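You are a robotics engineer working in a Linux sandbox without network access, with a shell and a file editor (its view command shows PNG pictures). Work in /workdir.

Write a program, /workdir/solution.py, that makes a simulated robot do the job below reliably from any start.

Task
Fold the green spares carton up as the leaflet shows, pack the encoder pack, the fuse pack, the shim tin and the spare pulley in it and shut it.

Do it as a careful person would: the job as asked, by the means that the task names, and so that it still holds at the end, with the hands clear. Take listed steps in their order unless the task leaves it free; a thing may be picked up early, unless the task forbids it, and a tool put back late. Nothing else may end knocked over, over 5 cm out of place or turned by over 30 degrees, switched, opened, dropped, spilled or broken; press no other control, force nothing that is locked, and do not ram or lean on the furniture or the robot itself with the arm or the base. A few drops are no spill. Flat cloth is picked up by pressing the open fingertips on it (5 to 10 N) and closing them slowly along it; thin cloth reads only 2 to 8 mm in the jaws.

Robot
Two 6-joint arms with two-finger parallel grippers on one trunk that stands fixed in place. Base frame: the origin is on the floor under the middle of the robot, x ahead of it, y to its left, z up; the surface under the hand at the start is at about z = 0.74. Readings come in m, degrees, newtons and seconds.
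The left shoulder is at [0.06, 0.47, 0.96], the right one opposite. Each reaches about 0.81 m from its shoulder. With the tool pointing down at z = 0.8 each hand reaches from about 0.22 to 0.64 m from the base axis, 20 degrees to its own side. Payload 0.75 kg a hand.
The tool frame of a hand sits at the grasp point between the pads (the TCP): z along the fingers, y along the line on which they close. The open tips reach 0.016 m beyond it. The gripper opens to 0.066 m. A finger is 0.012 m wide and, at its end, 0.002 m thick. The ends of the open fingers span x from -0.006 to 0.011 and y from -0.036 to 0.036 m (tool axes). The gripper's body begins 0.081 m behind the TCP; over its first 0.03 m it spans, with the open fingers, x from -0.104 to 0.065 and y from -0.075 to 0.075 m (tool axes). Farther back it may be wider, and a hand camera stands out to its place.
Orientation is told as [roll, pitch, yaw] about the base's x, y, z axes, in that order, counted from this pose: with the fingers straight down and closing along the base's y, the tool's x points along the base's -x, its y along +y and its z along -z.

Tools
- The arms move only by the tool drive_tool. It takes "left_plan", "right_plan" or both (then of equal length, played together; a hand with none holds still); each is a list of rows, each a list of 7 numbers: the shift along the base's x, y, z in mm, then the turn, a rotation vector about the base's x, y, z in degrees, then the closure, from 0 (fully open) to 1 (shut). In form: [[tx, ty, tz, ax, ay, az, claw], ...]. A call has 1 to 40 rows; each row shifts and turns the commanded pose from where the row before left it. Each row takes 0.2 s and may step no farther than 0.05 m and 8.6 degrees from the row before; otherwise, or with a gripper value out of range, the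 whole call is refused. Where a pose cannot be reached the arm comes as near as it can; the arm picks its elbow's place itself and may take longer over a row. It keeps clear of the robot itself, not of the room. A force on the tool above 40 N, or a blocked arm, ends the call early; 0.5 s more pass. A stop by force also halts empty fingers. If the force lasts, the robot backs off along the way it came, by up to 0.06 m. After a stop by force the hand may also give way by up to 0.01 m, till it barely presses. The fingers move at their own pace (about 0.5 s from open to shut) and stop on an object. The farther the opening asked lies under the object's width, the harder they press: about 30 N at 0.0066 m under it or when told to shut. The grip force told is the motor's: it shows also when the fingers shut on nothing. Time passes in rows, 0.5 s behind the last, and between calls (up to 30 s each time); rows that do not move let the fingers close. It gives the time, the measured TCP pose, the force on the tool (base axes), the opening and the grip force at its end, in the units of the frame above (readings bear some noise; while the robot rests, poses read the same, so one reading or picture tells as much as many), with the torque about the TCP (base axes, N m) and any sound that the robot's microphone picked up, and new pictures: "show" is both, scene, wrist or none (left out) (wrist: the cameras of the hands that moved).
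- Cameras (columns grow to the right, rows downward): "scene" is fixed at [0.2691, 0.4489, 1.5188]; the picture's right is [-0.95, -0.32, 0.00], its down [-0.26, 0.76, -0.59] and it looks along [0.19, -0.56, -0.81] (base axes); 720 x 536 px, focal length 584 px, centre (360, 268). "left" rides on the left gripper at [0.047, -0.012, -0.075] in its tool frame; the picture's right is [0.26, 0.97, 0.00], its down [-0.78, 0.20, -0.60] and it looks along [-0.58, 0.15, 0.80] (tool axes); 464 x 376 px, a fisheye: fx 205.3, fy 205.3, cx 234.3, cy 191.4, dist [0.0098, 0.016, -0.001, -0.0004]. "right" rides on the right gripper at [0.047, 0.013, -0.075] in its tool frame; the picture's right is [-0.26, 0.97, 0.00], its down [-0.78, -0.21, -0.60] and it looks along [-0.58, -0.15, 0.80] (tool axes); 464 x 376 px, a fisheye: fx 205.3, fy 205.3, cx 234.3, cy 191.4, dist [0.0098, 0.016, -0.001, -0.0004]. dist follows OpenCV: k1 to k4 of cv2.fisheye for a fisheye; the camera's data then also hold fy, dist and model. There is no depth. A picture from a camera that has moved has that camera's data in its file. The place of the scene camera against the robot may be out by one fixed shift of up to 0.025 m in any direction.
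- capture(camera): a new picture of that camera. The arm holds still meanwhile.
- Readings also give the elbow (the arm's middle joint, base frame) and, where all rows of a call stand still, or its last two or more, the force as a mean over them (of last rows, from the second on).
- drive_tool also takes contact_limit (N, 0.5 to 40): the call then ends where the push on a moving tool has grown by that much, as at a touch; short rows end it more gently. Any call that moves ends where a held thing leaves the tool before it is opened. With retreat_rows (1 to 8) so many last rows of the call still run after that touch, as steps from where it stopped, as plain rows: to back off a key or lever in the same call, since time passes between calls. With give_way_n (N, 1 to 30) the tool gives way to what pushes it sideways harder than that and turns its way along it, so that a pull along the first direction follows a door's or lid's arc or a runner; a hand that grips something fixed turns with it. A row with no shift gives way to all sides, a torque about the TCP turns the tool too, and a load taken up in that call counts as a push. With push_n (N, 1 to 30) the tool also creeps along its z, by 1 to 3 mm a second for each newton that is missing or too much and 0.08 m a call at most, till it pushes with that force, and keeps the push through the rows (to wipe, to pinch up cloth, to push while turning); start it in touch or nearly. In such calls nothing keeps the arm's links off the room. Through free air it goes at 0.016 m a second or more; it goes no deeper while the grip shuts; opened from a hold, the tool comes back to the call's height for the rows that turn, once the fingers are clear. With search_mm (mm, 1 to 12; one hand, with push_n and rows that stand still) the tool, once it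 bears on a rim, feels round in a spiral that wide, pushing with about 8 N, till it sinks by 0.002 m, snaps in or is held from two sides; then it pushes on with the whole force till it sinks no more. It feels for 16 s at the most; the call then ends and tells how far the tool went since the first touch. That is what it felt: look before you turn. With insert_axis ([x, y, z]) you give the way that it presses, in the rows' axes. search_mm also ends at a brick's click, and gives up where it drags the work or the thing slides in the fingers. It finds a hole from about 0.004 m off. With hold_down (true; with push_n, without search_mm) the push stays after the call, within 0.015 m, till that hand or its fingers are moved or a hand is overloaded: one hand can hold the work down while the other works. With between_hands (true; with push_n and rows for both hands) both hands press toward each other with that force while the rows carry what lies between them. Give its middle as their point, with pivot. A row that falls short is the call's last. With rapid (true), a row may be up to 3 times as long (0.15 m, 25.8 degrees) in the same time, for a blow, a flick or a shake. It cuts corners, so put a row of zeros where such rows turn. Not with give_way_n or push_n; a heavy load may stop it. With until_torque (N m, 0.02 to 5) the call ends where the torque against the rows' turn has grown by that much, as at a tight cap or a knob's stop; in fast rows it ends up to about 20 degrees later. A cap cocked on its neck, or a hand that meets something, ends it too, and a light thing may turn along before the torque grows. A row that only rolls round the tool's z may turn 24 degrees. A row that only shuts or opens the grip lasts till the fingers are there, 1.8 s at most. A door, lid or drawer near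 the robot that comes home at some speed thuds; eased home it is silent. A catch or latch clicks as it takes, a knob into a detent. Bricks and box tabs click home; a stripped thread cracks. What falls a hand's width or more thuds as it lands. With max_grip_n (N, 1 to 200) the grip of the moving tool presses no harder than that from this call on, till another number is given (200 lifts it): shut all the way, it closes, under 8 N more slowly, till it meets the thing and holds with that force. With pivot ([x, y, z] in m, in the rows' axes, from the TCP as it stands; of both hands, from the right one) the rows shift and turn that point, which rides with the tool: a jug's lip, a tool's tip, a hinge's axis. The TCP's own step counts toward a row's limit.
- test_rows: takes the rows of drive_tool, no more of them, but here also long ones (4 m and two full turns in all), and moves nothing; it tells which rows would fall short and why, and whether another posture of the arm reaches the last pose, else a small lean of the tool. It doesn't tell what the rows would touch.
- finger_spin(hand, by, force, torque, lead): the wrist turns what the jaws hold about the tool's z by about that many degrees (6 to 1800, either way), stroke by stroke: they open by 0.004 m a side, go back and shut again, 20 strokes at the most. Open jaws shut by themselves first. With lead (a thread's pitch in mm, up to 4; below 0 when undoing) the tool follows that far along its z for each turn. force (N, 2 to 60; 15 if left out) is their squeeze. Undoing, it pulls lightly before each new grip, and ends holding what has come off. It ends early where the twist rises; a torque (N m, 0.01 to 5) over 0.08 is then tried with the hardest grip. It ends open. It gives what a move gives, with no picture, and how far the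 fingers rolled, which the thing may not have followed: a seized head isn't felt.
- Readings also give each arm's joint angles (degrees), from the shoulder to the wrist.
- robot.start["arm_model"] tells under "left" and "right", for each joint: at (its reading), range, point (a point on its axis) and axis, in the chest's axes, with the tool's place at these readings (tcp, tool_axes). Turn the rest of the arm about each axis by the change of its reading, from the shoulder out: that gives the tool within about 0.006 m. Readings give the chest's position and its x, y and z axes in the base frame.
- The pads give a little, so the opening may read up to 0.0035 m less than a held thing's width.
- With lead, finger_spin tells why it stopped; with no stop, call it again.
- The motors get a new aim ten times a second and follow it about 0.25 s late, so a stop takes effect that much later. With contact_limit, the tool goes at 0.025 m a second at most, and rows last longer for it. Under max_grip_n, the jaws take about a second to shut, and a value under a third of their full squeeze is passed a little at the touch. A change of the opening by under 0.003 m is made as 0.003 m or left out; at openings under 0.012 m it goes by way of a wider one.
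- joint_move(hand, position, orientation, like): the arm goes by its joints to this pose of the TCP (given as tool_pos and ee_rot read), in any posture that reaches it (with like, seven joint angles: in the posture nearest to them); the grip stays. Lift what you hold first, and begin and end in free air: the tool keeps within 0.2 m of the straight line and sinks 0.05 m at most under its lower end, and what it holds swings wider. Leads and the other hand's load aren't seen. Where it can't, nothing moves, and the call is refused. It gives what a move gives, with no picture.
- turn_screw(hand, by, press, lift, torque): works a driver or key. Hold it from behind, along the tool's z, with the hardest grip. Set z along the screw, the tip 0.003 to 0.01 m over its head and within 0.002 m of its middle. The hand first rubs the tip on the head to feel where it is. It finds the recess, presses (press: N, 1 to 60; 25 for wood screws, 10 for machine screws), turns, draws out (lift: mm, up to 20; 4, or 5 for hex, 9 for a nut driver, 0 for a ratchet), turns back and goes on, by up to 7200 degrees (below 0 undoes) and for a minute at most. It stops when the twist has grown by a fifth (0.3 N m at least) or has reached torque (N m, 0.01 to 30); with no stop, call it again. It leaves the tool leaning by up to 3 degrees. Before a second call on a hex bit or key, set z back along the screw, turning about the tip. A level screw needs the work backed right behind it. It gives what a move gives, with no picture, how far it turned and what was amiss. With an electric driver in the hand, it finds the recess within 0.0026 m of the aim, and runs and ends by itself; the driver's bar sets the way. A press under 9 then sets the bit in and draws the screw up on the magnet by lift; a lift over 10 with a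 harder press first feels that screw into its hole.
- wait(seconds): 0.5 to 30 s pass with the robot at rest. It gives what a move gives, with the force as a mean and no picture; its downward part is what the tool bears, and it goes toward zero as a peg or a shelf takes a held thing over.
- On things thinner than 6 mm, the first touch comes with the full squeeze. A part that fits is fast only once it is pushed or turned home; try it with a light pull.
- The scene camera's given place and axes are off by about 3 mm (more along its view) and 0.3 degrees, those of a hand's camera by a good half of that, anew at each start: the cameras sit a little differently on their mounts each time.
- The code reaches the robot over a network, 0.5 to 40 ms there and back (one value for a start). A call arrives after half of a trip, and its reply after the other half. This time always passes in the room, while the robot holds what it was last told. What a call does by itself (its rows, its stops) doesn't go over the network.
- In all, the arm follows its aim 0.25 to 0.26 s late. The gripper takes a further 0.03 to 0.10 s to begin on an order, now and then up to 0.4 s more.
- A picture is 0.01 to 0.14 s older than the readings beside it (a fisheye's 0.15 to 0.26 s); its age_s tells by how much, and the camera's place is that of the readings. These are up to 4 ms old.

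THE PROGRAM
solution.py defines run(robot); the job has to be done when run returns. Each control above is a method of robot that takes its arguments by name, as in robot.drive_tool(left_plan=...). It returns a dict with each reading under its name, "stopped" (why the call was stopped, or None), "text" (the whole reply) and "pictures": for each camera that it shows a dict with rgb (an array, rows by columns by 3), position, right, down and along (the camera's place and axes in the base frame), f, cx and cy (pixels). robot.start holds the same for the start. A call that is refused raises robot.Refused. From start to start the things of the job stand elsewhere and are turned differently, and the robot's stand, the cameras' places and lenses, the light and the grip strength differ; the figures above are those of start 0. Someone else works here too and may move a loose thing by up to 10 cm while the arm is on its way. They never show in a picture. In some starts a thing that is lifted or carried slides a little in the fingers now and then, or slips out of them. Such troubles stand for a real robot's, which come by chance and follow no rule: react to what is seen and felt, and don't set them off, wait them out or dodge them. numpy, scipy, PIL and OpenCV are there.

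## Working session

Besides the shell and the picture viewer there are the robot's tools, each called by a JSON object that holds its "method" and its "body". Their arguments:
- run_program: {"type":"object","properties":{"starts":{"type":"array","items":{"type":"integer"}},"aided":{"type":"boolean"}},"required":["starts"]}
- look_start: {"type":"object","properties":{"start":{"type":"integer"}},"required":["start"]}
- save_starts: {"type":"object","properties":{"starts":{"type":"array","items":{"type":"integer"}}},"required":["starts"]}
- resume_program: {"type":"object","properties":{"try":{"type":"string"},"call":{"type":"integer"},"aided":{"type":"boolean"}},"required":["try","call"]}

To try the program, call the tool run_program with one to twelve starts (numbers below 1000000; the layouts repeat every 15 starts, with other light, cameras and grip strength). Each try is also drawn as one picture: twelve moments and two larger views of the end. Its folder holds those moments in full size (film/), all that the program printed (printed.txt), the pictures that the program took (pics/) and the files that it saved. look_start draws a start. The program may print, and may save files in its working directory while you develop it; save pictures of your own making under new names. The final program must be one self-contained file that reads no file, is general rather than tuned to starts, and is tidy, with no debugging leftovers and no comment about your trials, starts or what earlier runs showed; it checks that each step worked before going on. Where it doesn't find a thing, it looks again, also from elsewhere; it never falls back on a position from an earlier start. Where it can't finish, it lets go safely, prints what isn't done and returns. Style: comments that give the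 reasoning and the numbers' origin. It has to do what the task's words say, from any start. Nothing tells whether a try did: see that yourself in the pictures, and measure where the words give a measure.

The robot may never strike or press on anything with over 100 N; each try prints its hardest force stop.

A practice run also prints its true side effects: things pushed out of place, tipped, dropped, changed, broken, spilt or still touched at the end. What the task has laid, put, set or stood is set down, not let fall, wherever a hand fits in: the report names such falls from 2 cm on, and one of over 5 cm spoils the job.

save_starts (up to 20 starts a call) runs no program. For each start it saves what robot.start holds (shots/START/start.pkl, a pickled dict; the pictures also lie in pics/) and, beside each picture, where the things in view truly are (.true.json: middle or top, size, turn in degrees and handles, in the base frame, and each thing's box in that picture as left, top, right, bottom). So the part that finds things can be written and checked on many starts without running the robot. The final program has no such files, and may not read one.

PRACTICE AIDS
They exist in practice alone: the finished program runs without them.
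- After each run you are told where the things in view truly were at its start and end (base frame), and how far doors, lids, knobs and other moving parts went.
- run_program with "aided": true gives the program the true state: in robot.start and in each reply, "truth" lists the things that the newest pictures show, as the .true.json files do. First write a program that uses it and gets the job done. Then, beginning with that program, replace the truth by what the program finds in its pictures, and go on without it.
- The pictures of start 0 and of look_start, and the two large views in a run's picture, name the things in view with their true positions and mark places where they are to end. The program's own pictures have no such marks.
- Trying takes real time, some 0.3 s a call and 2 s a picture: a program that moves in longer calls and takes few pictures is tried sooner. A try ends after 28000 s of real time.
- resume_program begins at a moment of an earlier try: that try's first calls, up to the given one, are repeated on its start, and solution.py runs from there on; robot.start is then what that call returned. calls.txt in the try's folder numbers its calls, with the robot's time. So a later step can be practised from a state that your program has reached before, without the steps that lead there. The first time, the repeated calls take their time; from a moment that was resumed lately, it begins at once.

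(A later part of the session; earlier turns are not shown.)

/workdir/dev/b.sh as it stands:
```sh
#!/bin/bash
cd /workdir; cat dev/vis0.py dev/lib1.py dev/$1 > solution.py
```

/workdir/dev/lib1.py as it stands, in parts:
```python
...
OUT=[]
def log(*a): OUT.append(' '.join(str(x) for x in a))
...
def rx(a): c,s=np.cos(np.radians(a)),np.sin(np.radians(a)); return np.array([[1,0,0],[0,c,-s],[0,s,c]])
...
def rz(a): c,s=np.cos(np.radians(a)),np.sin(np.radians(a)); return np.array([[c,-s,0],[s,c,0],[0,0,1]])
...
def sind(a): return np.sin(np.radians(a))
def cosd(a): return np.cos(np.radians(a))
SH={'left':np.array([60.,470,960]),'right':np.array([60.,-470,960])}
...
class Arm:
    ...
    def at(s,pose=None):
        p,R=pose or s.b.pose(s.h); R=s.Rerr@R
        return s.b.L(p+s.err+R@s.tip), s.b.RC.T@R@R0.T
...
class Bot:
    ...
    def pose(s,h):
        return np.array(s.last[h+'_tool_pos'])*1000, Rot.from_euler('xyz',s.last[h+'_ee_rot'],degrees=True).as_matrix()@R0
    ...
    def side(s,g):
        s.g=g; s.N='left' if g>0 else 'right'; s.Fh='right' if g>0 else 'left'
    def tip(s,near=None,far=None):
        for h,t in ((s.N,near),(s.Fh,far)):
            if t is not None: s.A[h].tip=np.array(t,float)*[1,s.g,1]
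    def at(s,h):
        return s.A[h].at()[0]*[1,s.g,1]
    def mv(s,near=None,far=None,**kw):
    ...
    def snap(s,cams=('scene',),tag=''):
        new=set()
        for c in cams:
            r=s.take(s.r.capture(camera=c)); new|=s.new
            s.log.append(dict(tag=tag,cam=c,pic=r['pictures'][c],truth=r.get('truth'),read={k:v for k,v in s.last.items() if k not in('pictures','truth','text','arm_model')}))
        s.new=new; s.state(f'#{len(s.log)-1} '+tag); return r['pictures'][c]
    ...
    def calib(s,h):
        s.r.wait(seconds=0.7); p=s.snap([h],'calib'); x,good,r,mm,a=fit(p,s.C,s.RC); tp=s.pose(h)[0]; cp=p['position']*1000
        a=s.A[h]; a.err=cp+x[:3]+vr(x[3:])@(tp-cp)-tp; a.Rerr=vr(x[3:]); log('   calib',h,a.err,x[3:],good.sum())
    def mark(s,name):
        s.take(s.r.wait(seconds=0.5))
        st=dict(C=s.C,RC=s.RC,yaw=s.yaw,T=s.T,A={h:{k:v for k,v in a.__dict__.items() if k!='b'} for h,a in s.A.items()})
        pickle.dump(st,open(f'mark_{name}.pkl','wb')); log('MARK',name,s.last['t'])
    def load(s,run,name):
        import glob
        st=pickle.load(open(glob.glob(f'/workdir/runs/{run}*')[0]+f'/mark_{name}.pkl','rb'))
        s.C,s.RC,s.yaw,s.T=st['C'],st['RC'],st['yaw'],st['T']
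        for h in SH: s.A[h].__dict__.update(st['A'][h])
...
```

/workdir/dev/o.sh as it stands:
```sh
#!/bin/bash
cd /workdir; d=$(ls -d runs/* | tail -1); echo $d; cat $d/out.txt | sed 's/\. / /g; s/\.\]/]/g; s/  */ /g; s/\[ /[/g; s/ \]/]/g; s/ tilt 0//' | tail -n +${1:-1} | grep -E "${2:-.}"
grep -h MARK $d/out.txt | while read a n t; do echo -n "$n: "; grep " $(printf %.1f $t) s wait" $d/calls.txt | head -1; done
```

{"method": "resume_program", "body": {"try": "014_start13", "call": 9, "aided": true}}

```text
start 13: the program ran to its end; ended at 97 s after 156 calls; force stops 0; side effects: kit box is still touched; picture: runs/016_start13/film.png
truly, at the start (base frame, m): green spares carton middle [0.401, -0.005, 0.741], turned -90.0 degrees; encoder pack middle [0.282, 0.165, 0.749], turned -58.0 degrees; green spares carton inside top [0.403, -0.005, 0.743], turned -90.0 degrees; fuse pack middle [0.343, -0.231, 0.749], turned -85.0 degrees; shim tin middle [0.512, -0.162, 0.749], turned 178.0 degrees; spare pulley middle [0.508, 0.212, 0.748], turned -80.0 degrees; green spares carton left front ear middle [0.315, 0.108, 0.741], turned to -0.0 degrees (shut 90.0, open 0.0); green spares carton left side middle [0.4, 0.109, 0.741], turned to 0.0 degrees (shut 90.0, open 0.0); green spares carton front wall middle [0.318, -0.005, 0.741], turned to -0.0 degrees (shut 90.0, open 0.0); green spares carton wall top middle [0.293, -0.005, 0.741], turned to -0.0 degrees (shut 90.0, open 0.0); green spares carton inner wall middle [0.269, -0.005, 0.741], turned to 0.0 degrees (shut 90.0, open 0.0); green spares carton left back ear middle [0.483, 0.109, 0.741], turned to 0.0 degrees (shut 90.0, open 0.0); green spares carton right front ear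 middle [0.316, -0.118, 0.741], turned to -0.0 degrees (shut 90.0, open 0.0); green spares carton right side middle [0.402, -0.118, 0.741], turned to 0.0 degrees (shut 90.0, open 0.0); yellow tray middle [0.405, 0.32, 0.752], turned -180.0 degrees; green spares carton back wall middle [0.484, -0.004, 0.741], turned to -0.0 degrees (shut 90.0, open 0.0)
truly, at the end (base frame, m): green spares carton middle [0.406, -0.004, 0.741], turned -88.0 degrees; encoder pack middle [0.282, 0.165, 0.749], turned -58.0 degrees; green spares carton inside top [0.407, -0.004, 0.743], turned -88.0 degrees; fuse pack middle [0.343, -0.231, 0.749], turned -85.0 degrees; shim tin middle [0.512, -0.162, 0.749], turned 178.0 degrees; spare pulley middle [0.508, 0.212, 0.748], turned -80.0 degrees; green spares carton right side middle [0.41, -0.117, 0.742], turned to 0.6 degrees (shut 90.0, open 0.0); green spares carton left side middle [0.402, 0.109, 0.742], turned to 0.0 degrees (shut 90.0, open 0.0); green spares carton front wall middle [0.323, -0.007, 0.742], turned to 0.0 degrees (shut 90.0, open 0.0); green spares carton back wall middle [0.489, -0.001, 0.741], turned to 0.0 degrees (shut 90.0, open 0.0); green spares carton right back ear middle [0.492, -0.114, 0.742], turned to 0.0 degrees (shut 90.0, open 0.0); green spares carton right front ear middle [0.324, -0.12, 0.742], turned to 0.0 degrees (shut 90.0, open 0.0); green spares carton wall top middle [0.298, -0.008, 0.742], turned to -0.0 degrees (shut 90.0, open 0.0); green spares carton left back ear middle [0.484, 0.112, 0.742], turned to 0.0 degrees (shut 90.0, open 0.0); green spares carton left front ear middle [0.317, 0.106, 0.742], turned to 0.0 degrees (shut 90.0, open 0.0); green spares carton inner wall middle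 [0.273, -0.009, 0.742], turned to -0.0 degrees (shut 90.0, open 0.0)
truly, parts that move: green spares carton left front ear turns from 90 (shut) to 0 (open) degrees: -0 at the start, -0 to -0 on the way, 0 at the end; green spares carton left side turns from 90 (shut) to 0 (open) degrees: 0 at the start, 0 to 0 on the way, 0 at the end; green spares carton front wall turns from 90 (shut) to 0 (open) degrees: -0 at the start, -0 to -0 on the way, 0 at the end; green spares carton wall top turns from 90 (shut) to 0 (open) degrees: -0 at the start, -0 to -0 on the way, -0 at the end; green spares carton inner wall turns from 90 (shut) to 0 (open) degrees: 0 at the start, 0 to 0 on the way, -0 at the end; green spares carton left back ear turns from 90 (shut) to 0 (open) degrees: 0 at the start, 0 to 0 on the way, 0 at the end; green spares carton right front ear turns from 90 (shut) to 0 (open) degrees: -0 at the start, -0 to -0 on the way, 0 at the end; green spares carton right side turns from 90 (shut) to 0 (open) degrees: 0 at the start, 0 to 15.5 on the way, 0.6 at the end
```

```bash
cd /workdir; sed -i 's/; grep . wait.*$//' dev/o.sh; echo 'grep -h MARK $d/out.txt | while read a n t; do echo -n "$n: "; grep " $(printf %.1f $t) s wait" $d/calls.txt | head -1; done' >> dev/o.sh; dev/o.sh | cut -c1-530 | head -20
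```

```text
runs/016_start13
side 45 11 0 land [-2.2 3.8 1.7] push [1.3 -2.1 2.1] [-7 -15 10] | -0.4,0.1,0.3>0.0 F[-8 -7 -4] | -0.5,0.0,0.4>0.1 F[-10 -0 -7] | -1.1,-0.2,3.0>1.8 F[-10 1 -8] | -1.1,-0.3,4.6>3.3 F[-10 0 -8] | -1.2,-0.5,6.9>5.5 F[-9 0 -7] | -1.0,-0.8,9.0>7.7 F[-10 2 -8] | -23.1,-24.4,14.6>0.0 F[-0 3 -6] c [2 0 1] 1 
side 45 8 6 land [0.5 2.8 1.8] push [5.6 -1.6 2.2] [-6 -15 4] | 0.5,-0.0,0.3>0.2 F[-8 -6 -6] | 1.7,-0.4,3.9>2.3 F[-8 -5 -7] | 2.3,-0.8,6.1>4.4 F[-8 -2 -8] | 2.8,-1.1,7.8>6.1 F[-9 -0 -7] | 2.6,-1.9,10.6>8.8 F[-7 0 -8] 5 c [3 0 1] 1 
side 20 11 0 land [-0.1 3.8 1.3] push [-1.9 -2.6 1.5] [-7 -18 7] | 0.1,0.1,0.3>0.1 F[-8 -11 -4] | 0.3,-0.2,0.7>0.4 F[-8 -5 -6] | 0.4,-0.3,0.9>0.6 F[-9 -5 -6] | 0.3,-0.3,1.3>1.3 F[-9 -6 -8] | 0.4,-0.4,3.3>3.0 F[-9 -6 -8] | 0.7,-0.4,5.6>5.4 F[-8 -7 -7] | 0.3,-0.7,7.8>7.6 F[-9 -4 -7] | 0.5,-1.3,9.9>9.6 F[-7 -5 -8] | 0.7,-1.8,11.6>11.6 F[-7 -6 -8] 6 c [3 0 1] 1 
side 20 8 0 land [1.2 2.9 1.4] push [-0.3 -2.1 1.6] [-6 -15 8] | -0.0,0.2,0.7>0.8 F[-5 -8 -4] | 0.1,-0.3,1.4>1.4 F[-6 -6 -5] | 0.2,-0.2,2.1>2.0 F[-6 -4 -6] | 0.2,-0.3,3.7>3.3 F[-6 -4 -7] | 0.0,-0.3,5.4>5.3 F[-6 -3 -7] | -0.1,-0.7,7.1>7.0 F[-6 -2 -8] | -0.1,-1.0,8.2>8.4 F[-7 -0 -7] | -0.0,-1.3,10.0>10.1 F[-6 0 -8] | -13.5,-21.2,19.1>0.3 F[-1 3 -6] 7 c [3 0 1] 1 
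side 20 6 4 land [-0.6 4.1 1.2] push [-0.2 -2 1.4] [-3 -18 5] | 0.8,-0.3,1.6>1.4 F[-6 -5 -4] | 1.2,-0.4,1.9>1.7 F[-6 -8 -5] | 1.2,-0.2,2.6>2.4 F[-5 -5 -7] | 1.2,-0.4,3.9>3.9 F[-5 -7 -7] | 1.5,-0.8,6.7>6.6 F[-5 -3 -8] | 1.7,-0.9,8.4>7.8 F[-5 -5 -8] | -6.6,-19.0,17.3>0.8 F[-0 1 -5] 6 c [4 1 1] 2 rs=1
side 55 11 0 land [1.1 2.1 1.7] push [-0.1 -1.7 1.8] [-8 -13 7] | 0.6,-0.1,0.1>0.8 F[-8 -3 -6] | 0.4,0.1,0.8>1.3 F[-10 1 -8] | 0.6,-0.0,2.6>3.0 F[-10 1 -8] | 0.8,-0.6,5.4>4.4 F[-11 -0 -9] | 0.6,-1.2,8.0>6.8 F[-10 1 -8] | 1.0,-1.3,9.6>8.4 F[-10 -1 -8] | 0.8,-1.7,11.2>9.9 F[-10 -0 -9] 5 c [5 1 1] 2 
side 55 8 4 land [0.8 4.8 1.7] push [3.7 -1.8 2.5] [-5 -13 6] | 0.1,-0.0,0.4>0.4 F[-7 -3 -6] | 1.0,-0.1,2.5>1.5 F[-9 -1 -8] | 1.0,-0.1,5.0>3.9 F[-8 2 -9] | 1.1,-0.5,7.1>5.9 F[-8 3 -8] | 1.0,-1.0,9.0>8.1 F[-8 3 -9] | 1.1,-1.4,10.6>9.4 F[-9 3 -9] 3 c [5 1 1] 2 rs=1
```

```bash
cd /workdir
cat > dev/e8.py <<'E'
def arc(a,r,u=0): return np.array((u,91.5+r*cosd(a),1.5+r*sind(a)))
def push(a,r,f): return (arc(a,r),None,None,(0,-f*sind(a),f*cosd(a)))
def wr(b,h):
    d=b.pose(h)[0]-SH[h]; d[2]=0; d/=np.linalg.norm(d); w=np.cross([0,0,1],d); F=np.array(b.last[h+'_force']); M=np.diag([1,b.g,1])@b.RC.T
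    return np.array([F@w,F@d,F[2]]),M@w,M@d
def lift(b,tilt,f):
    N=b.N; T=rx(-tilt); P=np.array([0,135.3,0]); n3=np.array([0,1.,0]); hinge=f'c {N} side'
    b.mv(near=[(P+n3*10+[0,0,30],T,0)],free=True); b.mv(near=[(P+n3*6+[0,0,6],),(P+n3*6+[0,0,16],)],step=5,tag='dry'); f0=wr(b,N)[0]; b.calib(N)
    b.mv(near=[(P+n3*4+[0,0,6],),(P+n3*4,None,None,(0,0,-1))],step=5,tag='land')
    _,w,d=wr(b,N); G=-f*n3+3*d
    b.mv(near=[(P,None,None,G-[0,0,3]),1],step=4,tag='push'); p1=b.at(N); k=len(OUT); res=[]
    for z in range(3,60,3):
        a=np.degrees(np.arcsin(min(max(0,b.at(N)[2]-p1[2])/43.5,1)))
        r=b.mv(near=[(P+[0,0,z]-n3*43.5*(1-cosd(a+3)),None,None,G)],step=6); b.snap([N]); dd=b.at(N)-p1; an=b.T[hinge]['now']
        F=wr(b,N)[0]-f0; want=f*np.array([w[1],d[1]]); G=G+d*np.clip(0.5*(F[1]-want[1]),-2,2)+w*np.clip(0.5*(F[0]-want[0]),-2,2)
        res.append(f"{dd[0]:.1f},{dd[1]:.1f},{dd[2]:.1f}>{43.5*sind(an):.1f} F{F.round()}{' STOP' if r['stopped'] else ''}")
        if dd[2]>20 or dd[1]<-12: break
    del OUT[k:]; log('lift',f0,' | '.join(res))
    b.mv(near=[(arc(a,r),None,None,G*k+(1-k)*2.5*np.array([0,-sind(a),cosd(a)])) for a,r,k in ((38,43,.7),(48,41,.4),(58,37,.15),(70,32,0))],step=10,tag='through'); b.snap([N],'through')
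def fold_side(b,g,dwell,held=False):
    b.side(g); N,F=b.N,b.Fh
    b.tip(near=(2,33,16),far=(2,0,16))
    if not held:
        H=rx(30)@rz(-90); T=rx(-20)
        b.mv(far=[((0,-40,90),H,0)],near=[((0,150,80),T,0)],free=True)
        b.mv(far=[((0,-15,35),H,0)],free=True)
        b.mv(far=[((0,-15,15),)],free=True)
        b.mv(far=[((0,-15,3),None,None,(0,0,-12)),1],step=5,tag='touch')
    lift(b,22,12)
    for T in dwell:
        b.mv(near=[push(a,30,2.5) for a in np.linspace(80,122,4)],step=10,tag='fold'); b.snap([N],'fold')
        for t in T: b.r.wait(seconds=t)
        b.snap([N],f'held {T}')
        b.mv(near=[(arc(a,33),) for a in np.arange(120,40,-15)]+[((0,130,22),)],step=10,tag=f'back'); b.snap([N],f'back')
    b.mv(near=[((0,140,22),),((0,140,90),)],far=[((0,-15,3),),((0,-15,20),),((0,-40,90),)],step=15)
def main(b):
    b.load('014','held')
    fold_side(b,-1,[[1],[4],[15],[30,10],[30,30]],True)
    fold_side(b,1,[[30,30]])
    b.snap(['scene'])
    b.mark('sides')
E
dev/b.sh e8.py
```

```text
(no output)
```

{"method": "resume_program", "body": {"try": "014_start13", "call": 9, "aided": true}}

```text
start 13: the program ran to its end; ended at 259 s after 89 calls; force stops 0; side effects: none; picture: runs/017_start13/film.png
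truly, at the start (base frame, m): green spares carton middle [0.401, -0.005, 0.741], turned -90.0 degrees; encoder pack middle [0.282, 0.165, 0.749], turned -58.0 degrees; green spares carton inside top [0.403, -0.005, 0.743], turned -90.0 degrees; fuse pack middle [0.343, -0.231, 0.749], turned -85.0 degrees; shim tin middle [0.512, -0.162, 0.749], turned 178.0 degrees; spare pulley middle [0.508, 0.212, 0.748], turned -80.0 degrees; green spares carton left front ear middle [0.315, 0.108, 0.741], turned to -0.0 degrees (shut 90.0, open 0.0); green spares carton left side middle [0.4, 0.109, 0.741], turned to 0.0 degrees (shut 90.0, open 0.0); green spares carton front wall middle [0.318, -0.005, 0.741], turned to -0.0 degrees (shut 90.0, open 0.0); green spares carton wall top middle [0.293, -0.005, 0.741], turned to -0.0 degrees (shut 90.0, open 0.0); green spares carton inner wall middle [0.269, -0.005, 0.741], turned to 0.0 degrees (shut 90.0, open 0.0); green spares carton left back ear middle [0.483, 0.109, 0.741], turned to 0.0 degrees (shut 90.0, open 0.0); green spares carton right front ear middle [0.316, -0.118, 0.741], turned to -0.0 degrees (shut 90.0, open 0.0); green spares carton right side middle [0.402, -0.118, 0.741], turned to 0.0 degrees (shut 90.0, open 0.0); yellow tray middle [0.405, 0.32, 0.752], turned -180.0 degrees; green spares carton back wall middle [0.484, -0.004, 0.741], turned to -0.0 degrees (shut 90.0, open 0.0)
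truly, at the end (base frame, m): green spares carton middle [0.405, -0.008, 0.742], turned -90.0 degrees; encoder pack middle [0.282, 0.165, 0.749], turned -58.0 degrees; green spares carton inside top [0.407, -0.008, 0.743], turned -90.0 degrees; fuse pack middle [0.343, -0.231, 0.749], turned -85.0 degrees; spare pulley middle [0.508, 0.212, 0.748], turned -80.0 degrees; green spares carton left side middle [0.405, 0.094, 0.761], turned to 61.9 degrees (shut 90.0, open 0.0); green spares carton right side middle [0.406, -0.121, 0.742], turned to 0.1 degrees (shut 90.0, open 0.0); green spares carton left back ear middle [0.487, 0.094, 0.76], turned to 0.0 degrees (shut 90.0, open 0.0); green spares carton left front ear middle [0.319, 0.094, 0.76], turned to 0.0 degrees (shut 90.0, open 0.0); green spares carton front wall middle [0.322, -0.008, 0.742], turned to 0.0 degrees (shut 90.0, open 0.0); green spares carton back wall middle [0.488, -0.007, 0.741], turned to -0.0 degrees (shut 90.0, open 0.0); green spares carton right back ear middle [0.488, -0.12, 0.742], turned to 0.0 degrees (shut 90.0, open 0.0); green spares carton right front ear middle [0.32, -0.121, 0.742], turned to 0.0 degrees (shut 90.0, open 0.0); green spares carton wall top middle [0.297, -0.008, 0.742], turned to -0.0 degrees (shut 90.0, open 0.0); green spares carton inner wall middle [0.273, -0.008, 0.742], turned to -0.0 degrees (shut 90.0, open 0.0); green spares carton lid middle [0.566, -0.007, 0.742], turned to 0.0 degrees (shut 90.0, open 0.0)
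truly, parts that move: green spares carton left front ear turns from 90 (shut) to 0 (open) degrees: -0 at the start, -0 to -0 on the way, 0 at the end; green spares carton left side turns from 90 (shut) to 0 (open) degrees: 0 at the start, 0 to 129.9 on the way, 61.9 at the end; green spares carton front wall turns from 90 (shut) to 0 (open) degrees: -0 at the start, -0 to -0 on the way, 0 at the end; green spares carton wall top turns from 90 (shut) to 0 (open) degrees: -0 at the start, -0 to -0 on the way, -0 at the end; green spares carton inner wall turns from 90 (shut) to 0 (open) degrees: 0 at the start, 0 to 0 on the way, -0 at the end; green spares carton left back ear turns from 90 (shut) to 0 (open) degrees: 0 at the start, 0 to 0 on the way, 0 at the end; green spares carton right front ear turns from 90 (shut) to 0 (open) degrees: -0 at the start, -0 to -0 on the way, 0 at the end; green spares carton right side turns from 90 (shut) to 0 (open) degrees: 0 at the start, 0 to 11.6 on the way, 0.1 at the end
```

```bash
cd /workdir; dev/o.sh | cut -c1-530 | head -70
```

```text
runs/017_start13
[11.8] R p[-2.1 -144.4 27.9] e[-2.1 0.9 -2.1] F[7 6 -4] w66
[13.7] dry R p[0 -141.1 14.8] e[0 0.2 -1.2] F[3 2 -6] w66
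 >> #0 calib c [1 0 1] 0 
 calib right [-4.8 -0.1 -2.2] [-1.1 2.7 -0.7] 245
[16.5] land R p[1.1 -137.6 1.5] e[1.1 1.7 1.5] F[-3 -3 3] w66
[18.0] push R p[0.5 -132.6 2.1] e[0.5 2.7 2.1] F[-5 -20 7] w66
lift [-0.9 3.1 -5.8] 0.6,-0.1,0.4>0.4 F[-10 -15 0] | 0.6,0.0,2.9>2.8 F[-6 -9 -1] | 0.6,-0.4,5.6>5.7 F[-9 -8 -0] | 0.7,-0.9,8.6>8.7 F[-9 -9 -2] | -13.2,-22.7,18.4>0.1 F[2 -1 1]
[23.2] through R p[-4.5 -96.7 35.6] e[-4.5 5.7 4] F[-7 -4 2] w66
 >> #6 through c [2 0 1] 1 
[24.6] fold R p[-4.2 -72.9 26.1] e[-4.2 2.8 -0.9] F[-6 -6 1] w66
 >> #7 fold c [2 0 1] 1 
 >> #8 held [1] c [2 0 1] 1 
[28.3] back R p[-1.5 -131.1 20] e[-1.5 -1.1 -2] F[7 6 -4] w66
 >> #9 back c [2 0 1] 1 
[30.2] fold R p[-5.5 -72.1 25.2] e[-5.5 3.5 -1.7] F[-6 -6 2] w66
 >> #10 fold c [2 0 1] 1 
 >> #11 held [4] c [2 0 1] 1 
[36.9] back R p[-0.5 -131.2 19.9] e[-0.5 -1.2 -2.1] F[8 5 -3] w66
 >> #12 back c [2 0 1] 1 
[38.9] fold R p[-5.5 -72 26] e[-5.5 3.6 -1] F[-6 -6 2] w66
 >> #13 fold c [2 0 1] 1 
 >> #14 held [15] c [2 -1 1] 1 
[56.5] back R p[-0.7 -130.5 19.3] e[-0.7 -0.5 -2.7] F[7 6 -4] w66
 >> #15 back c [2 -1 1] 1 
[58.5] fold R p[-4.9 -72.2 26.2] e[-4.9 3.4 -0.7] F[-6 -6 3] w66
 >> #16 fold c [2 -1 1] 1 
 >> #17 held [30, 10] c [3 -2 1] 1 
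[101.7] back R p[-1.5 -130.3 19.8] e[-1.5 -0.3 -2.2] F[7 7 -4] w66
 >> #18 back c [3 -2 1] 1 
[103.6] fold R p[-5.1 -71.5 26] e[-5.1 4.1 -1] F[-5 -6 3] w66
 >> #19 fold c [3 -2 1] 1 
 >> #20 held [30, 30] c [3 -2 1] 1 
[166.8] back R p[-0.7 -130.5 19.6] e[-0.7 -0.5 -2.4] F[7 6 -4] w66
 >> #21 back c [3 -2 1] 1 
[169.4] L p[1 41.8 86.2] e[1 1.8 -3.8] F[8 -7 -5] w66 R p[0.6 -140.6 88.9] e[0.6 -0.6 -1.1] F[1 1 -5] w66
[173.2] L p[0 149.8 78.4] e[0 -0.2 -1.6] F[8 -6 -3] w66 R p[0.5 -40.8 89.8] e[0.5 -0.8 -0.2] F[-5 -6 2] w66
[174.3] R p[0.3 -17.3 33.2] e[0.3 -2.3 -1.8] F[-5 -5 3] w66
[175.0] R p[2.4 -14.6 17.5] e[2.4 0.4 2.5] F[2 1 3] w66
[176.3] touch R p[0 -17.7 5.7] e[0 -2.7 2.7] F[-3 -4 24] w66
[177.6] L p[-1 145 31.6] e[-1 -0.3 1.6] F[0 -0 4] w66
[179.5] dry L p[-2.1 141.3 13.4] e[-2.1 0 -2.6] F[-0 0 -6] w66
 >> #22 calib c [3 -2 1] 1 
 calib left [-4.6 1.2 -3.4] [1.3 -0.5 -1.3] 238
[182.3] land L p[-1.4 138.9 0] e[-1.4 -0.4 0] F[-5 5 3] w66
[183.6] push L p[-3.1 132.8 0.6] e[-3.1 -2.5 0.6] F[-8 21 8] w66
lift [-0.1 -0.4 -5.8] 0.4,-0.1,0.9>0.8 F[8 -15 1] | 0.4,-0.1,1.6>1.4 F[9 -8 -1] | 0.5,-0.4,4.9>4.8 F[8 -9 -2] | 0.5,-0.8,8.0>8.0 F[8 -10 -1] | 0.5,-1.3,10.3>10.6 F[10 -8 -2] | 0.6,-2.4,14.1>14.0 F[7 -9 -1] | 0.7,-4.8,19.3>19.5 F[8 -11 2] | 0.6,-6.9,23.0>23.4 F[8 -11 3]
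[190.9] through L p[-0.4 101.4 42.1] e[-0.4 -1.1 10.5] F[-10 14 16] w66
 >> #31 through c [5 -3 1] 0 ls=74
[192.3] fold L p[-0.8 65.6 37.5] e[-0.8 -10 10.6] F[-3 2 10] w65
 >> #32 fold c [5 -3 1] 0 ls=124
 >> #33 held [30, 30] c [5 -2 1] 0 ls=130
[255.5] back L p[2.1 128.1 28.2] e[2.1 -1.9 6.2] F[4 -2 0] w66
 >> #34 back c [5 -2 1] 0 ls=61
[258.0] L p[0.4 140 87.8] e[0.4 -0 -2.2] F[-1 -0 -6] w66 R p[-0.3 -43.2 83] e[-0.3 -3.2 -7] F[6 6 -4] w66
 >> #35 c [4 -3 2] 0 ls=62
MARK sides 259.1
sides: 98 259.1 s wait
```

```bash
cd /workdir
cat > dev/e9.py <<'E'
def arc(a,r,u=0,v0=91.5): return np.array((u,v0+r*cosd(a),1.5+r*sind(a)))
def tan(a): return np.array([0,-sind(a),cosd(a)])
def rad(a): return np.array([0,cosd(a),sind(a)])
def push(a,r,f): return (arc(a,r),None,None,f*tan(a))
def wr(b,h):
    d=b.pose(h)[0]-SH[h]; d[2]=0; d/=np.linalg.norm(d); w=np.cross([0,0,1],d); F=np.array(b.last[h+'_force']); M=np.diag([1,b.g,1])@b.RC.T
    return np.array([F@w,F@d,F[2]]),M@w,M@d
H=rx(30)@rz(-90); T=rx(-45)
def hold(b,v,f,near):
    b.tip(near=(2,33,16),far=(2,0,16))
    b.mv(far=[((0,v-25,90),H,0)],near=[((0,150,80),T,0)],free=True)
    b.mv(far=[((0,v,30),H,0)],near=[((0,146,22),)],free=True)
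    if near: b.calib(b.N); b.calib(b.Fh)
    b.mv(far=[((0,v,12),)],free=True)
    b.mv(far=[((0,v,3),None,None,(0,0,-f)),1],step=5,tag='hold')
def unhold(b,v):
    b.mv(far=[((0,v,3),),((0,v,12),)],step=2); b.mv(far=[((0,v-20,90),)],near=[((0,150,80),)])
def lever(b,poke):
    N=b.N; hold(b,-104,14,True); P=np.array([0,135.3,0])
    if poke:
        b.mv(near=[(P+[0,4,6],),(P+[0,4,-1],None,None,(0,0,-1))],step=5,tag='land')
        d=wr(b,N)[2]; b.mv(near=[(P,None,None,-10*rad(0)+3*d-[0,0,3]),1],step=4,tag='push')
        way=lambda a:(arc(a,226.8,0,-91.5),None,None,-10*rad(a)+3*d+tan(a))
    else:
        b.mv(near=[(P+[0,6,6],),(P+[0,4,2],),(P+[0,-8,2],None,None,(0,-3,0))],step=5,tag='under')
        way=lambda a:(arc(a,214,0,-91.5),None,None,tan(a))
    for A in ((1,3,6),(10,15,20),(25,30,35,40)):
        b.mv(near=[way(a) for a in A],step=8,tag=f'up{A[-1]}'); b.snap([N],'up')
    b.snap(['scene'],'up'); b.r.wait(seconds=3)
    b.mv(near=[way(a) for a in (35,30,25,20,16)],step=12,tag='down')
    b.mv(near=[(way(16)[0],),(arc(15,250,0,-91.5),)],step=12,tag='off'); b.snap([N],'off')
    unhold(b,-104); b.snap([N],'free')
def fold_side(b,dwell):
    N=b.N; hold(b,-15,14,False); b.calib(N)
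    b.mv(near=[((0,141,6),),((0,139,2),),((0,128,3),None,None,(0,-4,0))],step=6,tag='under')
    b.mv(near=[push(a,32,6) for a in np.linspace(20,65,4)],step=10,tag='up'); b.snap([N],'up')
    for W in dwell:
        b.mv(near=[push(a,30,6) for a in np.linspace(80,125,4)],step=10,tag='fold'); b.snap([N],'fold')
        for t in W: b.r.wait(seconds=t)
        b.snap([N],f'held {W}')
        b.mv(near=[(arc(a,33),) for a in np.arange(120,40,-15)]+[((0,130,22),)],step=10,tag=f'back'); b.snap([N],f'back')
    b.mv(near=[((0,140,22),),((0,140,90),)]); unhold(b,-15)
def main(b):
    b.side(-1); lever(b,True)
    b.side(1); lever(b,False); b.mark('lever')
    fold_side(b,[[1],[4],[15],[30,10],[30,30]])
    b.side(-1); fold_side(b,[[30,30]])
    b.snap(['scene'])
    b.mark('sides')
E
dev/b.sh e9.py
```

```text
(no output)
```

{"method": "run_program", "body": {"starts": [13], "aided": true}}

```text
start 13: the program ran to its end; ended at 301 s after 113 calls; force stops 0; side effects: none; picture: runs/018_start13/film.png
truly, at the start (base frame, m): green spares carton middle [0.401, -0.005, 0.741], turned -90.0 degrees; encoder pack middle [0.282, 0.165, 0.749], turned -58.0 degrees; green spares carton inside top [0.403, -0.005, 0.743], turned -90.0 degrees; fuse pack middle [0.343, -0.231, 0.749], turned -85.0 degrees; shim tin middle [0.512, -0.162, 0.749], turned 178.0 degrees; spare pulley middle [0.508, 0.212, 0.748], turned -80.0 degrees; green spares carton left front ear middle [0.315, 0.108, 0.741], turned to -0.0 degrees (shut 90.0, open 0.0); green spares carton left side middle [0.4, 0.109, 0.741], turned to 0.0 degrees (shut 90.0, open 0.0); green spares carton front wall middle [0.318, -0.005, 0.741], turned to -0.0 degrees (shut 90.0,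 open 0.0); green spares carton wall top middle [0.293, -0.005, 0.741], turned to -0.0 degrees (shut 90.0, open 0.0); green spares carton inner wall middle [0.269, -0.005, 0.741], turned to 0.0 degrees (shut 90.0, open 0.0); green spares carton left back ear middle [0.483, 0.109, 0.741], turned to 0.0 degrees (shut 90.0, open 0.0); green spares carton right front ear middle [0.316, -0.118, 0.741], turned to -0.0 degrees (shut 90.0, open 0.0); green spares carton right side middle [0.402, -0.118, 0.741], turned to 0.0 degrees (shut 90.0, open 0.0); yellow tray middle [0.405, 0.32, 0.752], turned -180.0 degrees; green spares carton back wall middle [0.484, -0.004, 0.741], turned to -0.0 degrees (shut 90.0, open 0.0)
truly, at the end (base frame, m): green spares carton middle [0.409, -0.004, 0.742], turned -90.0 degrees; encoder pack middle [0.282, 0.165, 0.749], turned -58.0 degrees; green spares carton inside top [0.411, -0.004, 0.743], turned -90.0 degrees; fuse pack middle [0.343, -0.231, 0.749], turned -85.0 degrees; shim tin middle [0.512, -0.162, 0.749], turned 178.0 degrees; spare pulley middle [0.508, 0.212, 0.748], turned -80.0 degrees; green spares carton left side middle [0.409, 0.09, 0.763], turned to 82.3 degrees (shut 90.0, open 0.0); green spares carton left back ear middle [0.491, 0.091, 0.763], turned to -1.1 degrees (shut 90.0, open 0.0); green spares carton left front ear middle [0.323, 0.09, 0.763], turned to -1.1 degrees (shut 90.0, open 0.0); green spares carton right side middle [0.41, -0.117, 0.747], turned to 13.5 degrees (shut 90.0, open 0.0); green spares carton front wall middle [0.326, -0.005, 0.742], turned to 0.4 degrees (shut 90.0, open 0.0); green spares carton back wall middle [0.493, -0.004, 0.741], turned to -0.0 degrees (shut 90.0, open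 0.0); green spares carton right back ear middle [0.492, -0.116, 0.747], turned to 0.2 degrees (shut 90.0, open 0.0); green spares carton wall top middle [0.301, -0.005, 0.742], turned to -0.0 degrees (shut 90.0, open 0.0); green spares carton right front ear middle [0.325, -0.117, 0.747], turned to 0.1 degrees (shut 90.0, open 0.0); green spares carton inner wall middle [0.277, -0.005, 0.742], turned to -0.0 degrees (shut 90.0, open 0.0)
truly, parts that move: green spares carton left front ear turns from 90 (shut) to 0 (open) degrees: -0 at the start, -7.9 to 0.2 on the way, -1.1 at the end; green spares carton left side turns from 90 (shut) to 0 (open) degrees: 0 at the start, 0 to 138.2 on the way, 82.3 at the end; green spares carton front wall turns from 90 (shut) to 0 (open) degrees: -0 at the start, -0 to 3.7 on the way, 0.4 at the end; green spares carton wall top turns from 90 (shut) to 0 (open) degrees: -0 at the start, -0 to -0 on the way, -0 at the end; green spares carton inner wall turns from 90 (shut) to 0 (open) degrees: 0 at the start, 0 to 0 on the way, -0 at the end; green spares carton left back ear turns from 90 (shut) to 0 (open) degrees: 0 at the start, -7.9 to 0.2 on the way, -1.1 at the end; green spares carton right front ear turns from 90 (shut) to 0 (open) degrees: -0 at the start, -0 to 0.1 on the way, 0.1 at the end; green spares carton right side turns from 90 (shut) to 0 (open) degrees: 0 at the start, 0 to 37.8 on the way, 13.5 at the end
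```

```bash
cd /workdir; dev/o.sh 1 '>>|calib|stop|\] [a-z]|MARK' | cut -c1-200
```

```text
runs/018_start13
[3.8] L p[-2.4 131.8 88] e[-2.4 2.8 -2] F[3 -1 3] w66 R p[-4 -153.3 77.9] e[-4 -3.3 -2.1] F[-0 0 2] w66
[4.9] L p[-2.2 107.3 26.7] e[-2.2 3.3 -3.3] F[-5 5 3] w66 R p[-1.1 -146.5 22] e[-1.1 -0.5 -0] F[-4 -3 4] w66
 >> #0 calib c [0 0 1] 0 
 calib right [-3.7 4.4 1.7] [1.1 2.8 0.4] 290
 >> #1 calib c [0 0 1] 0 
 calib left [-2.8 0.2 -5.3] [1.2 -0.4 -1.4] 143
[8.1] L p[-1.1 108.3 9] e[-1.1 4.3 -3] F[-5 4 4] w66
[9.5] hold L p[-2 108.5 2] e[-2 4.5 -1] F[-12 11 24] w66
[11.2] land R p[-2.7 -139.6 1.7] e[-2.7 -0.3 2.7] F[-9 -8 14] w66
[12.5] push R p[1.3 -134.1 2.2] e[1.3 1.2 2.2] F[-4 -15 6] w66
[13.8] up6 R p[0.1 -131.6 25.3] e[0.1 2.4 0.1] F[6 -7 -6] w66
 >> #2 up c [1 1 8] 0 tilt 4 ls=4 fw=1 rs=7 bw=1
[16.0] up20 R p[0.4 -117.7 80] e[0.4 3.9 0.9] F[0 -9 -2] w66
 >> #3 up c [1 5 29] 0 tilt 18 ls=18 fw=2 rs=9 bw=5
[19.0] up40 R p[-0.2 -79.7 145.6] e[-0.2 2.5 -1.7] F[0 -8 -0] w66
 >> #4 up c [0 18 55] 0 tilt 36 ls=36 fw=4 rs=10 bw=10 llw=6
 >> #5 up c [0 18 55] 0 tilt 36 ls=36 fw=4 rs=10 bw=10 llw=6
[25.0] down R p[-0.1 -121.9 67.7] e[-0.1 4.6 3.7] F[1 -10 6] w66
[26.6] off R p[-2.5 -150.4 64.4] e[-2.5 -0.4 -1.8] F[6 4 -4] w66
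 >> #6 off c [1 1 12] 0 tilt 7 ls=7 fw=2 rs=1 bw=1 llw=2
[28.7] L p[0.2 107.7 8.6] e[0.2 3.7 -3.4] F[3 -3 -5] w66
[30.1] L p[-0.1 125.1 87] e[-0.1 1.1 -3] F[7 -6 -4] w66 R p[-1.4 -150.1 79.2] e[-1.4 -0.1 -0.8] F[-1 0 -5] w66
 >> #7 free c [3 -2 2] 0 ls=13 fw=1 rs=1 llw=2
[33.6] L p[1.7 149.8 80.4] e[1.7 -0.2 0.4] F[2 -1 4] w66 R p[-0.9 -130.4 89.9] e[-0.9 -1.4 -0.1] F[-6 -4 2] w66
[34.8] L p[1.4 145.6 22.5] e[1.4 -0.4 0.5] F[-5 4 3] w66 R p[-2.3 -107.4 28.1] e[-2.3 -3.4 -1.9] F[-4 -4 4] w66
 >> #8 calib c [3 -2 2] 0 ls=13 fw=1 rs=1
 calib left [-6.1 3.1 -5.5] [0.5 0 -2] 249
 >> #9 calib c [3 -2 2] 0 ls=13 fw=1 rs=1
 calib right [-6.4 2.7 -3.8] [-0.5 2.4 -0.1] 152
[38.0] R p[-1.3 -107 10.1] e[-1.3 -3 -1.9] F[-4 -4 5] w66
[39.3] hold R p[-1.2 -107 2.8] e[-1.2 -3 -0.2] F[-6 -6 25] w66
[41.5] under L p[-1 123.2 3.2] e[-1 -4.1 1.2] F[-6 5 3] w66
[42.8] up6 L p[1.7 120.4 22.4] e[1.7 -0.9 -1.5] F[5 -3 -7] w66
 >> #10 up c [4 -1 11] 0 tilt 6 ls=18 fw=1 rs=6 bw=2 rlw=1
[44.9] up20 L p[0.6 109 72.1] e[0.6 -0.6 -2.5] F[0 -0 -8] w66
 >> #11 up c [4 -5 30] 0 tilt 18 ls=20 fw=2 rs=18 bw=5 rlw=2
[47.9] up40 L p[1.2 72.3 134.4] e[1.2 -0.2 -4.6] F[-0 1 -6] w66
 >> #12 up c [4 -20 57] 0 tilt 38 ls=22 fw=3 rs=37 bw=10 rlw=6
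 >> #13 up c [4 -20 57] 0 tilt 38 ls=22 fw=3 rs=37 bw=10 rlw=6
[54.0] down L p[3 112.5 61.7] e[3 -1.7 1.2] F[1 -0 3] w66
[55.5] off L p[1.4 148.5 65.6] e[1.4 -1.5 -0.6] F[7 -4 -5] w66
 >> #14 off c [4 -1 15] 0 tilt 8 ls=18 fw=2 rs=8 bw=1 rlw=2
[57.7] R p[-0.5 -105.5 9] e[-0.5 -1.5 -3] F[7 5 -6] w66
[59.0] L p[1.4 148.3 79.4] e[1.4 -1.7 -0.6] F[-1 -0 -5] w66 R p[-1.6 -128 85.2] e[-1.6 -4 -4.8] F[3 2 -5] w66
 >> #15 free c [5 0 2] 0 ls=18 fw=1 rs=13 rlw=2
MARK lever 60.0
[61.5] L p[2.3 148.8 79.3] e[2.3 -1.2 -0.7] F[7 -4 -4] w66 R p[0.2 -43.8 86.8] e[0.2 -3.8 -3.2] F[-6 -6 1] w66
[62.6] L p[1.1 145 24.2] e[1.1 -1 2.2] F[-5 4 3] w66 R p[0.7 -19.1 26.7] e[0.7 -4.1 -3.3] F[-4 -5 3] w66
[63.4] R p[0.9 -17.2 10.3] e[0.9 -2.2 -1.7] F[-4 -4 4] w66
[64.8] hold R p[-0.1 -16.7 4.3] e[-0.1 -1.7 1.3] F[-6 -6 22] w66
 >> #16 calib c [5 0 1] 0 ls=18 fw=1 rs=13
 calib left [-10 -0.3 -10.9] [1.2 -1.7 -2.3] 213
[67.5] under L p[-1.2 126.4 3.7] e[-1.2 -1.6 0.7] F[-6 7 2] w66
[69.1] up L p[-2.5 99.8 28.1] e[-2.5 -5.2 -2.4] F[0 4 -8] w66
 >> #17 up c [6 1 1] 0 ls=82 fw=1 rs=13
[70.4] fold L p[-4.9 68.2 26] e[-4.9 -6.1 -0.1] F[-5 7 6] w66
 >> #18 fold c [6 1 1] 0 ls=131 fw=0 rs=13
 >> #19 held [1] c [6 1 1] 0 ls=132 fw=0 rs=13
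[74.3] back L p[0.3 129.3 20.3] e[0.3 -0.7 -1.7] F[7 -5 -6] w66
 >> #20 back c [6 1 1] 1 ls=71 fw=0 rs=13
[76.2] fold L p[-7.6 65.9 25] e[-7.6 -8.4 -1.1] F[-5 6 5] w66
 >> #21 fold c [6 1 1] 1 lfe=-0 ls=134 rs=13
 >> #22 held [4] c [6 1 1] 1 lfe=-2 ls=135 lbe=-2 rs=13
[83.1] back L p[0.3 129.3 20.6] e[0.3 -0.7 -1.4] F[7 -6 -6] w66
 >> #23 back c [6 1 1] 1 lfe=-1 ls=79 lbe=-1 rs=13
[85.1] fold L p[-7.5 65.6 25.7] e[-7.5 -8.7 -0.3] F[-6 7 6] w66
 >> #24 fold c [6 1 1] 1 lfe=-1 ls=134 lbe=-1 rs=13
 >> #25 held [15] c [6 1 1] 1 lfe=-3 ls=136 lbe=-3 rs=13
[103.0] back L p[0.3 129.2 20.2] e[0.3 -0.8 -1.8] F[8 -5 -6] w66
 >> #26 back c [6 1 1] 1 lfe=-1 ls=81 lbe=-1 rs=13
[104.9] fold L p[-7.9 66.3 25.7] e[-7.9 -8 -0.3] F[-5 7 5] w66
 >> #27 fold c [6 1 1] 1 lfe=-1 ls=133 lbe=-1 rs=13
 >> #28 held [30, 10] c [7 1 1] 1 lfe=-5 ls=137 lbe=-5 rs=13
[148.3] back L p[-0.7 128.7 19.8] e[-0.7 -1.3 -2.2] F[7 -5 -6] w66
 >> #29 back c [7 1 1] 1 lfe=-1 ls=82 lbe=-1 rs=13
[150.3] fold L p[-8.7 64.7 25.6] e[-8.7 -9.6 -0.5] F[-5 6 6] w66
 >> #30 fold c [7 1 1] 1 lfe=-1 ls=135 lbe=-1 rs=13
 >> #31 held [30, 30] c [7 1 1] 0 lfe=-8 ls=138 lbe=-8 rs=14
[213.9] back L p[-0.9 128.9 19.9] e[-0.9 -1.1 -2.1] F[7 -5 -6] w66
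 >> #32 back c [7 1 1] 0 lfe=-1 ls=82 lbe=-1 rs=14
[215.2] L p[1.4 140.1 87.5] e[1.4 0.1 -2.5] F[-0 -1 -5] w66
[217.3] R p[0.3 -16.2 8.2] e[0.3 -1.2 -3.8] F[7 8 -7] w66
[218.7] L p[1.5 149.5 80.3] e[1.5 -0.5 0.3] F[1 -1 3] w66 R p[-0.3 -35.6 86.7] e[-0.3 -0.6 -3.3] F[7 7 -4] w66
[222.6] L p[-0.3 40.7 87.4] e[-0.3 0.7 -2.6] F[-5 4 2] w66 R p[4.2 -147.9 81.8] e[4.2 2.1 1.8] F[7 4 -5] w66
[223.8] L p[0.5 17.1 27.4] e[0.5 2.1 -2.6] F[-7 7 3] w66 R p[4.7 -144 26.1] e[4.7 2 4.1] F[-4 -4 4] w66
[224.5] L p[4.2 13.8 14.1] e[4.2 -1.2 2.1] F[0 -0 2] w66
[225.8] hold L p[-1.2 19.4 -2.7] e[-1.2 4.4 -5.7] F[-2 1 17] w66
 >> #33 calib c [8 2 1] 0 lfe=-1 ls=82 lbe=-1 rs=14
 calib right [-18 9.1 -18.1] [-0.8 -3 -0.4] 142
[228.6] under R p[-2.2 -115.5 7.8] e[-2.2 12.5 4.8] F[-5 -4 3] w66
[230.1] up R p[-4.6 -86.6 37.2] e[-4.6 18.4 6.7] F[1 -1 -5] w66
 >> #34 up c [8 2 1] 0 lfe=-1 ls=82 lbe=-1 rs=14
[231.5] fold R p[-8.5 -61.4 26.7] e[-8.5 12.8 0.6] F[-5 -4 3] w66
 >> #35 fold c [8 2 1] 0 lfe=-1 ls=82 lbe=-1 rs=14
 >> #36 held [30, 30] c [8 1 1] 0 lfe=-1 ls=82 lbe=-1 rs=14
[294.9] back R p[2.8 -127.8 22.8] e[2.8 2.2 0.8] F[7 4 -5] w66
 >> #37 back c [8 1 1] 0 lfe=-1 ls=82 lbe=-1 rs=14
[296.4] R p[4.3 -137.6 92.5] e[4.3 2.4 2.5] F[-0 0 -5] w66
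[298.6] L p[-1.7 18.6 5.2] e[-1.7 3.6 -6.8] F[7 -8 -6] w66
[299.9] L p[-0.7 38.5 83.4] e[-0.7 3.5 -6.6] F[8 -8 -4] w66 R p[3.6 -146.7 83.1] e[3.6 3.3 3.1] F[0 1 2] w66
 >> #38 c [8 1 2] 0 lfe=-1 ls=82 lbe=-1 rs=14
MARK sides 300.9
lever: 48 60.0 s wait
sides: 113 300.9 s wait
```

```bash
cd /workdir
python3 dev/mont.py 018 4,5,12,16,20,32,33,37,38 3 600 0.7
```

```text
(no output)
```

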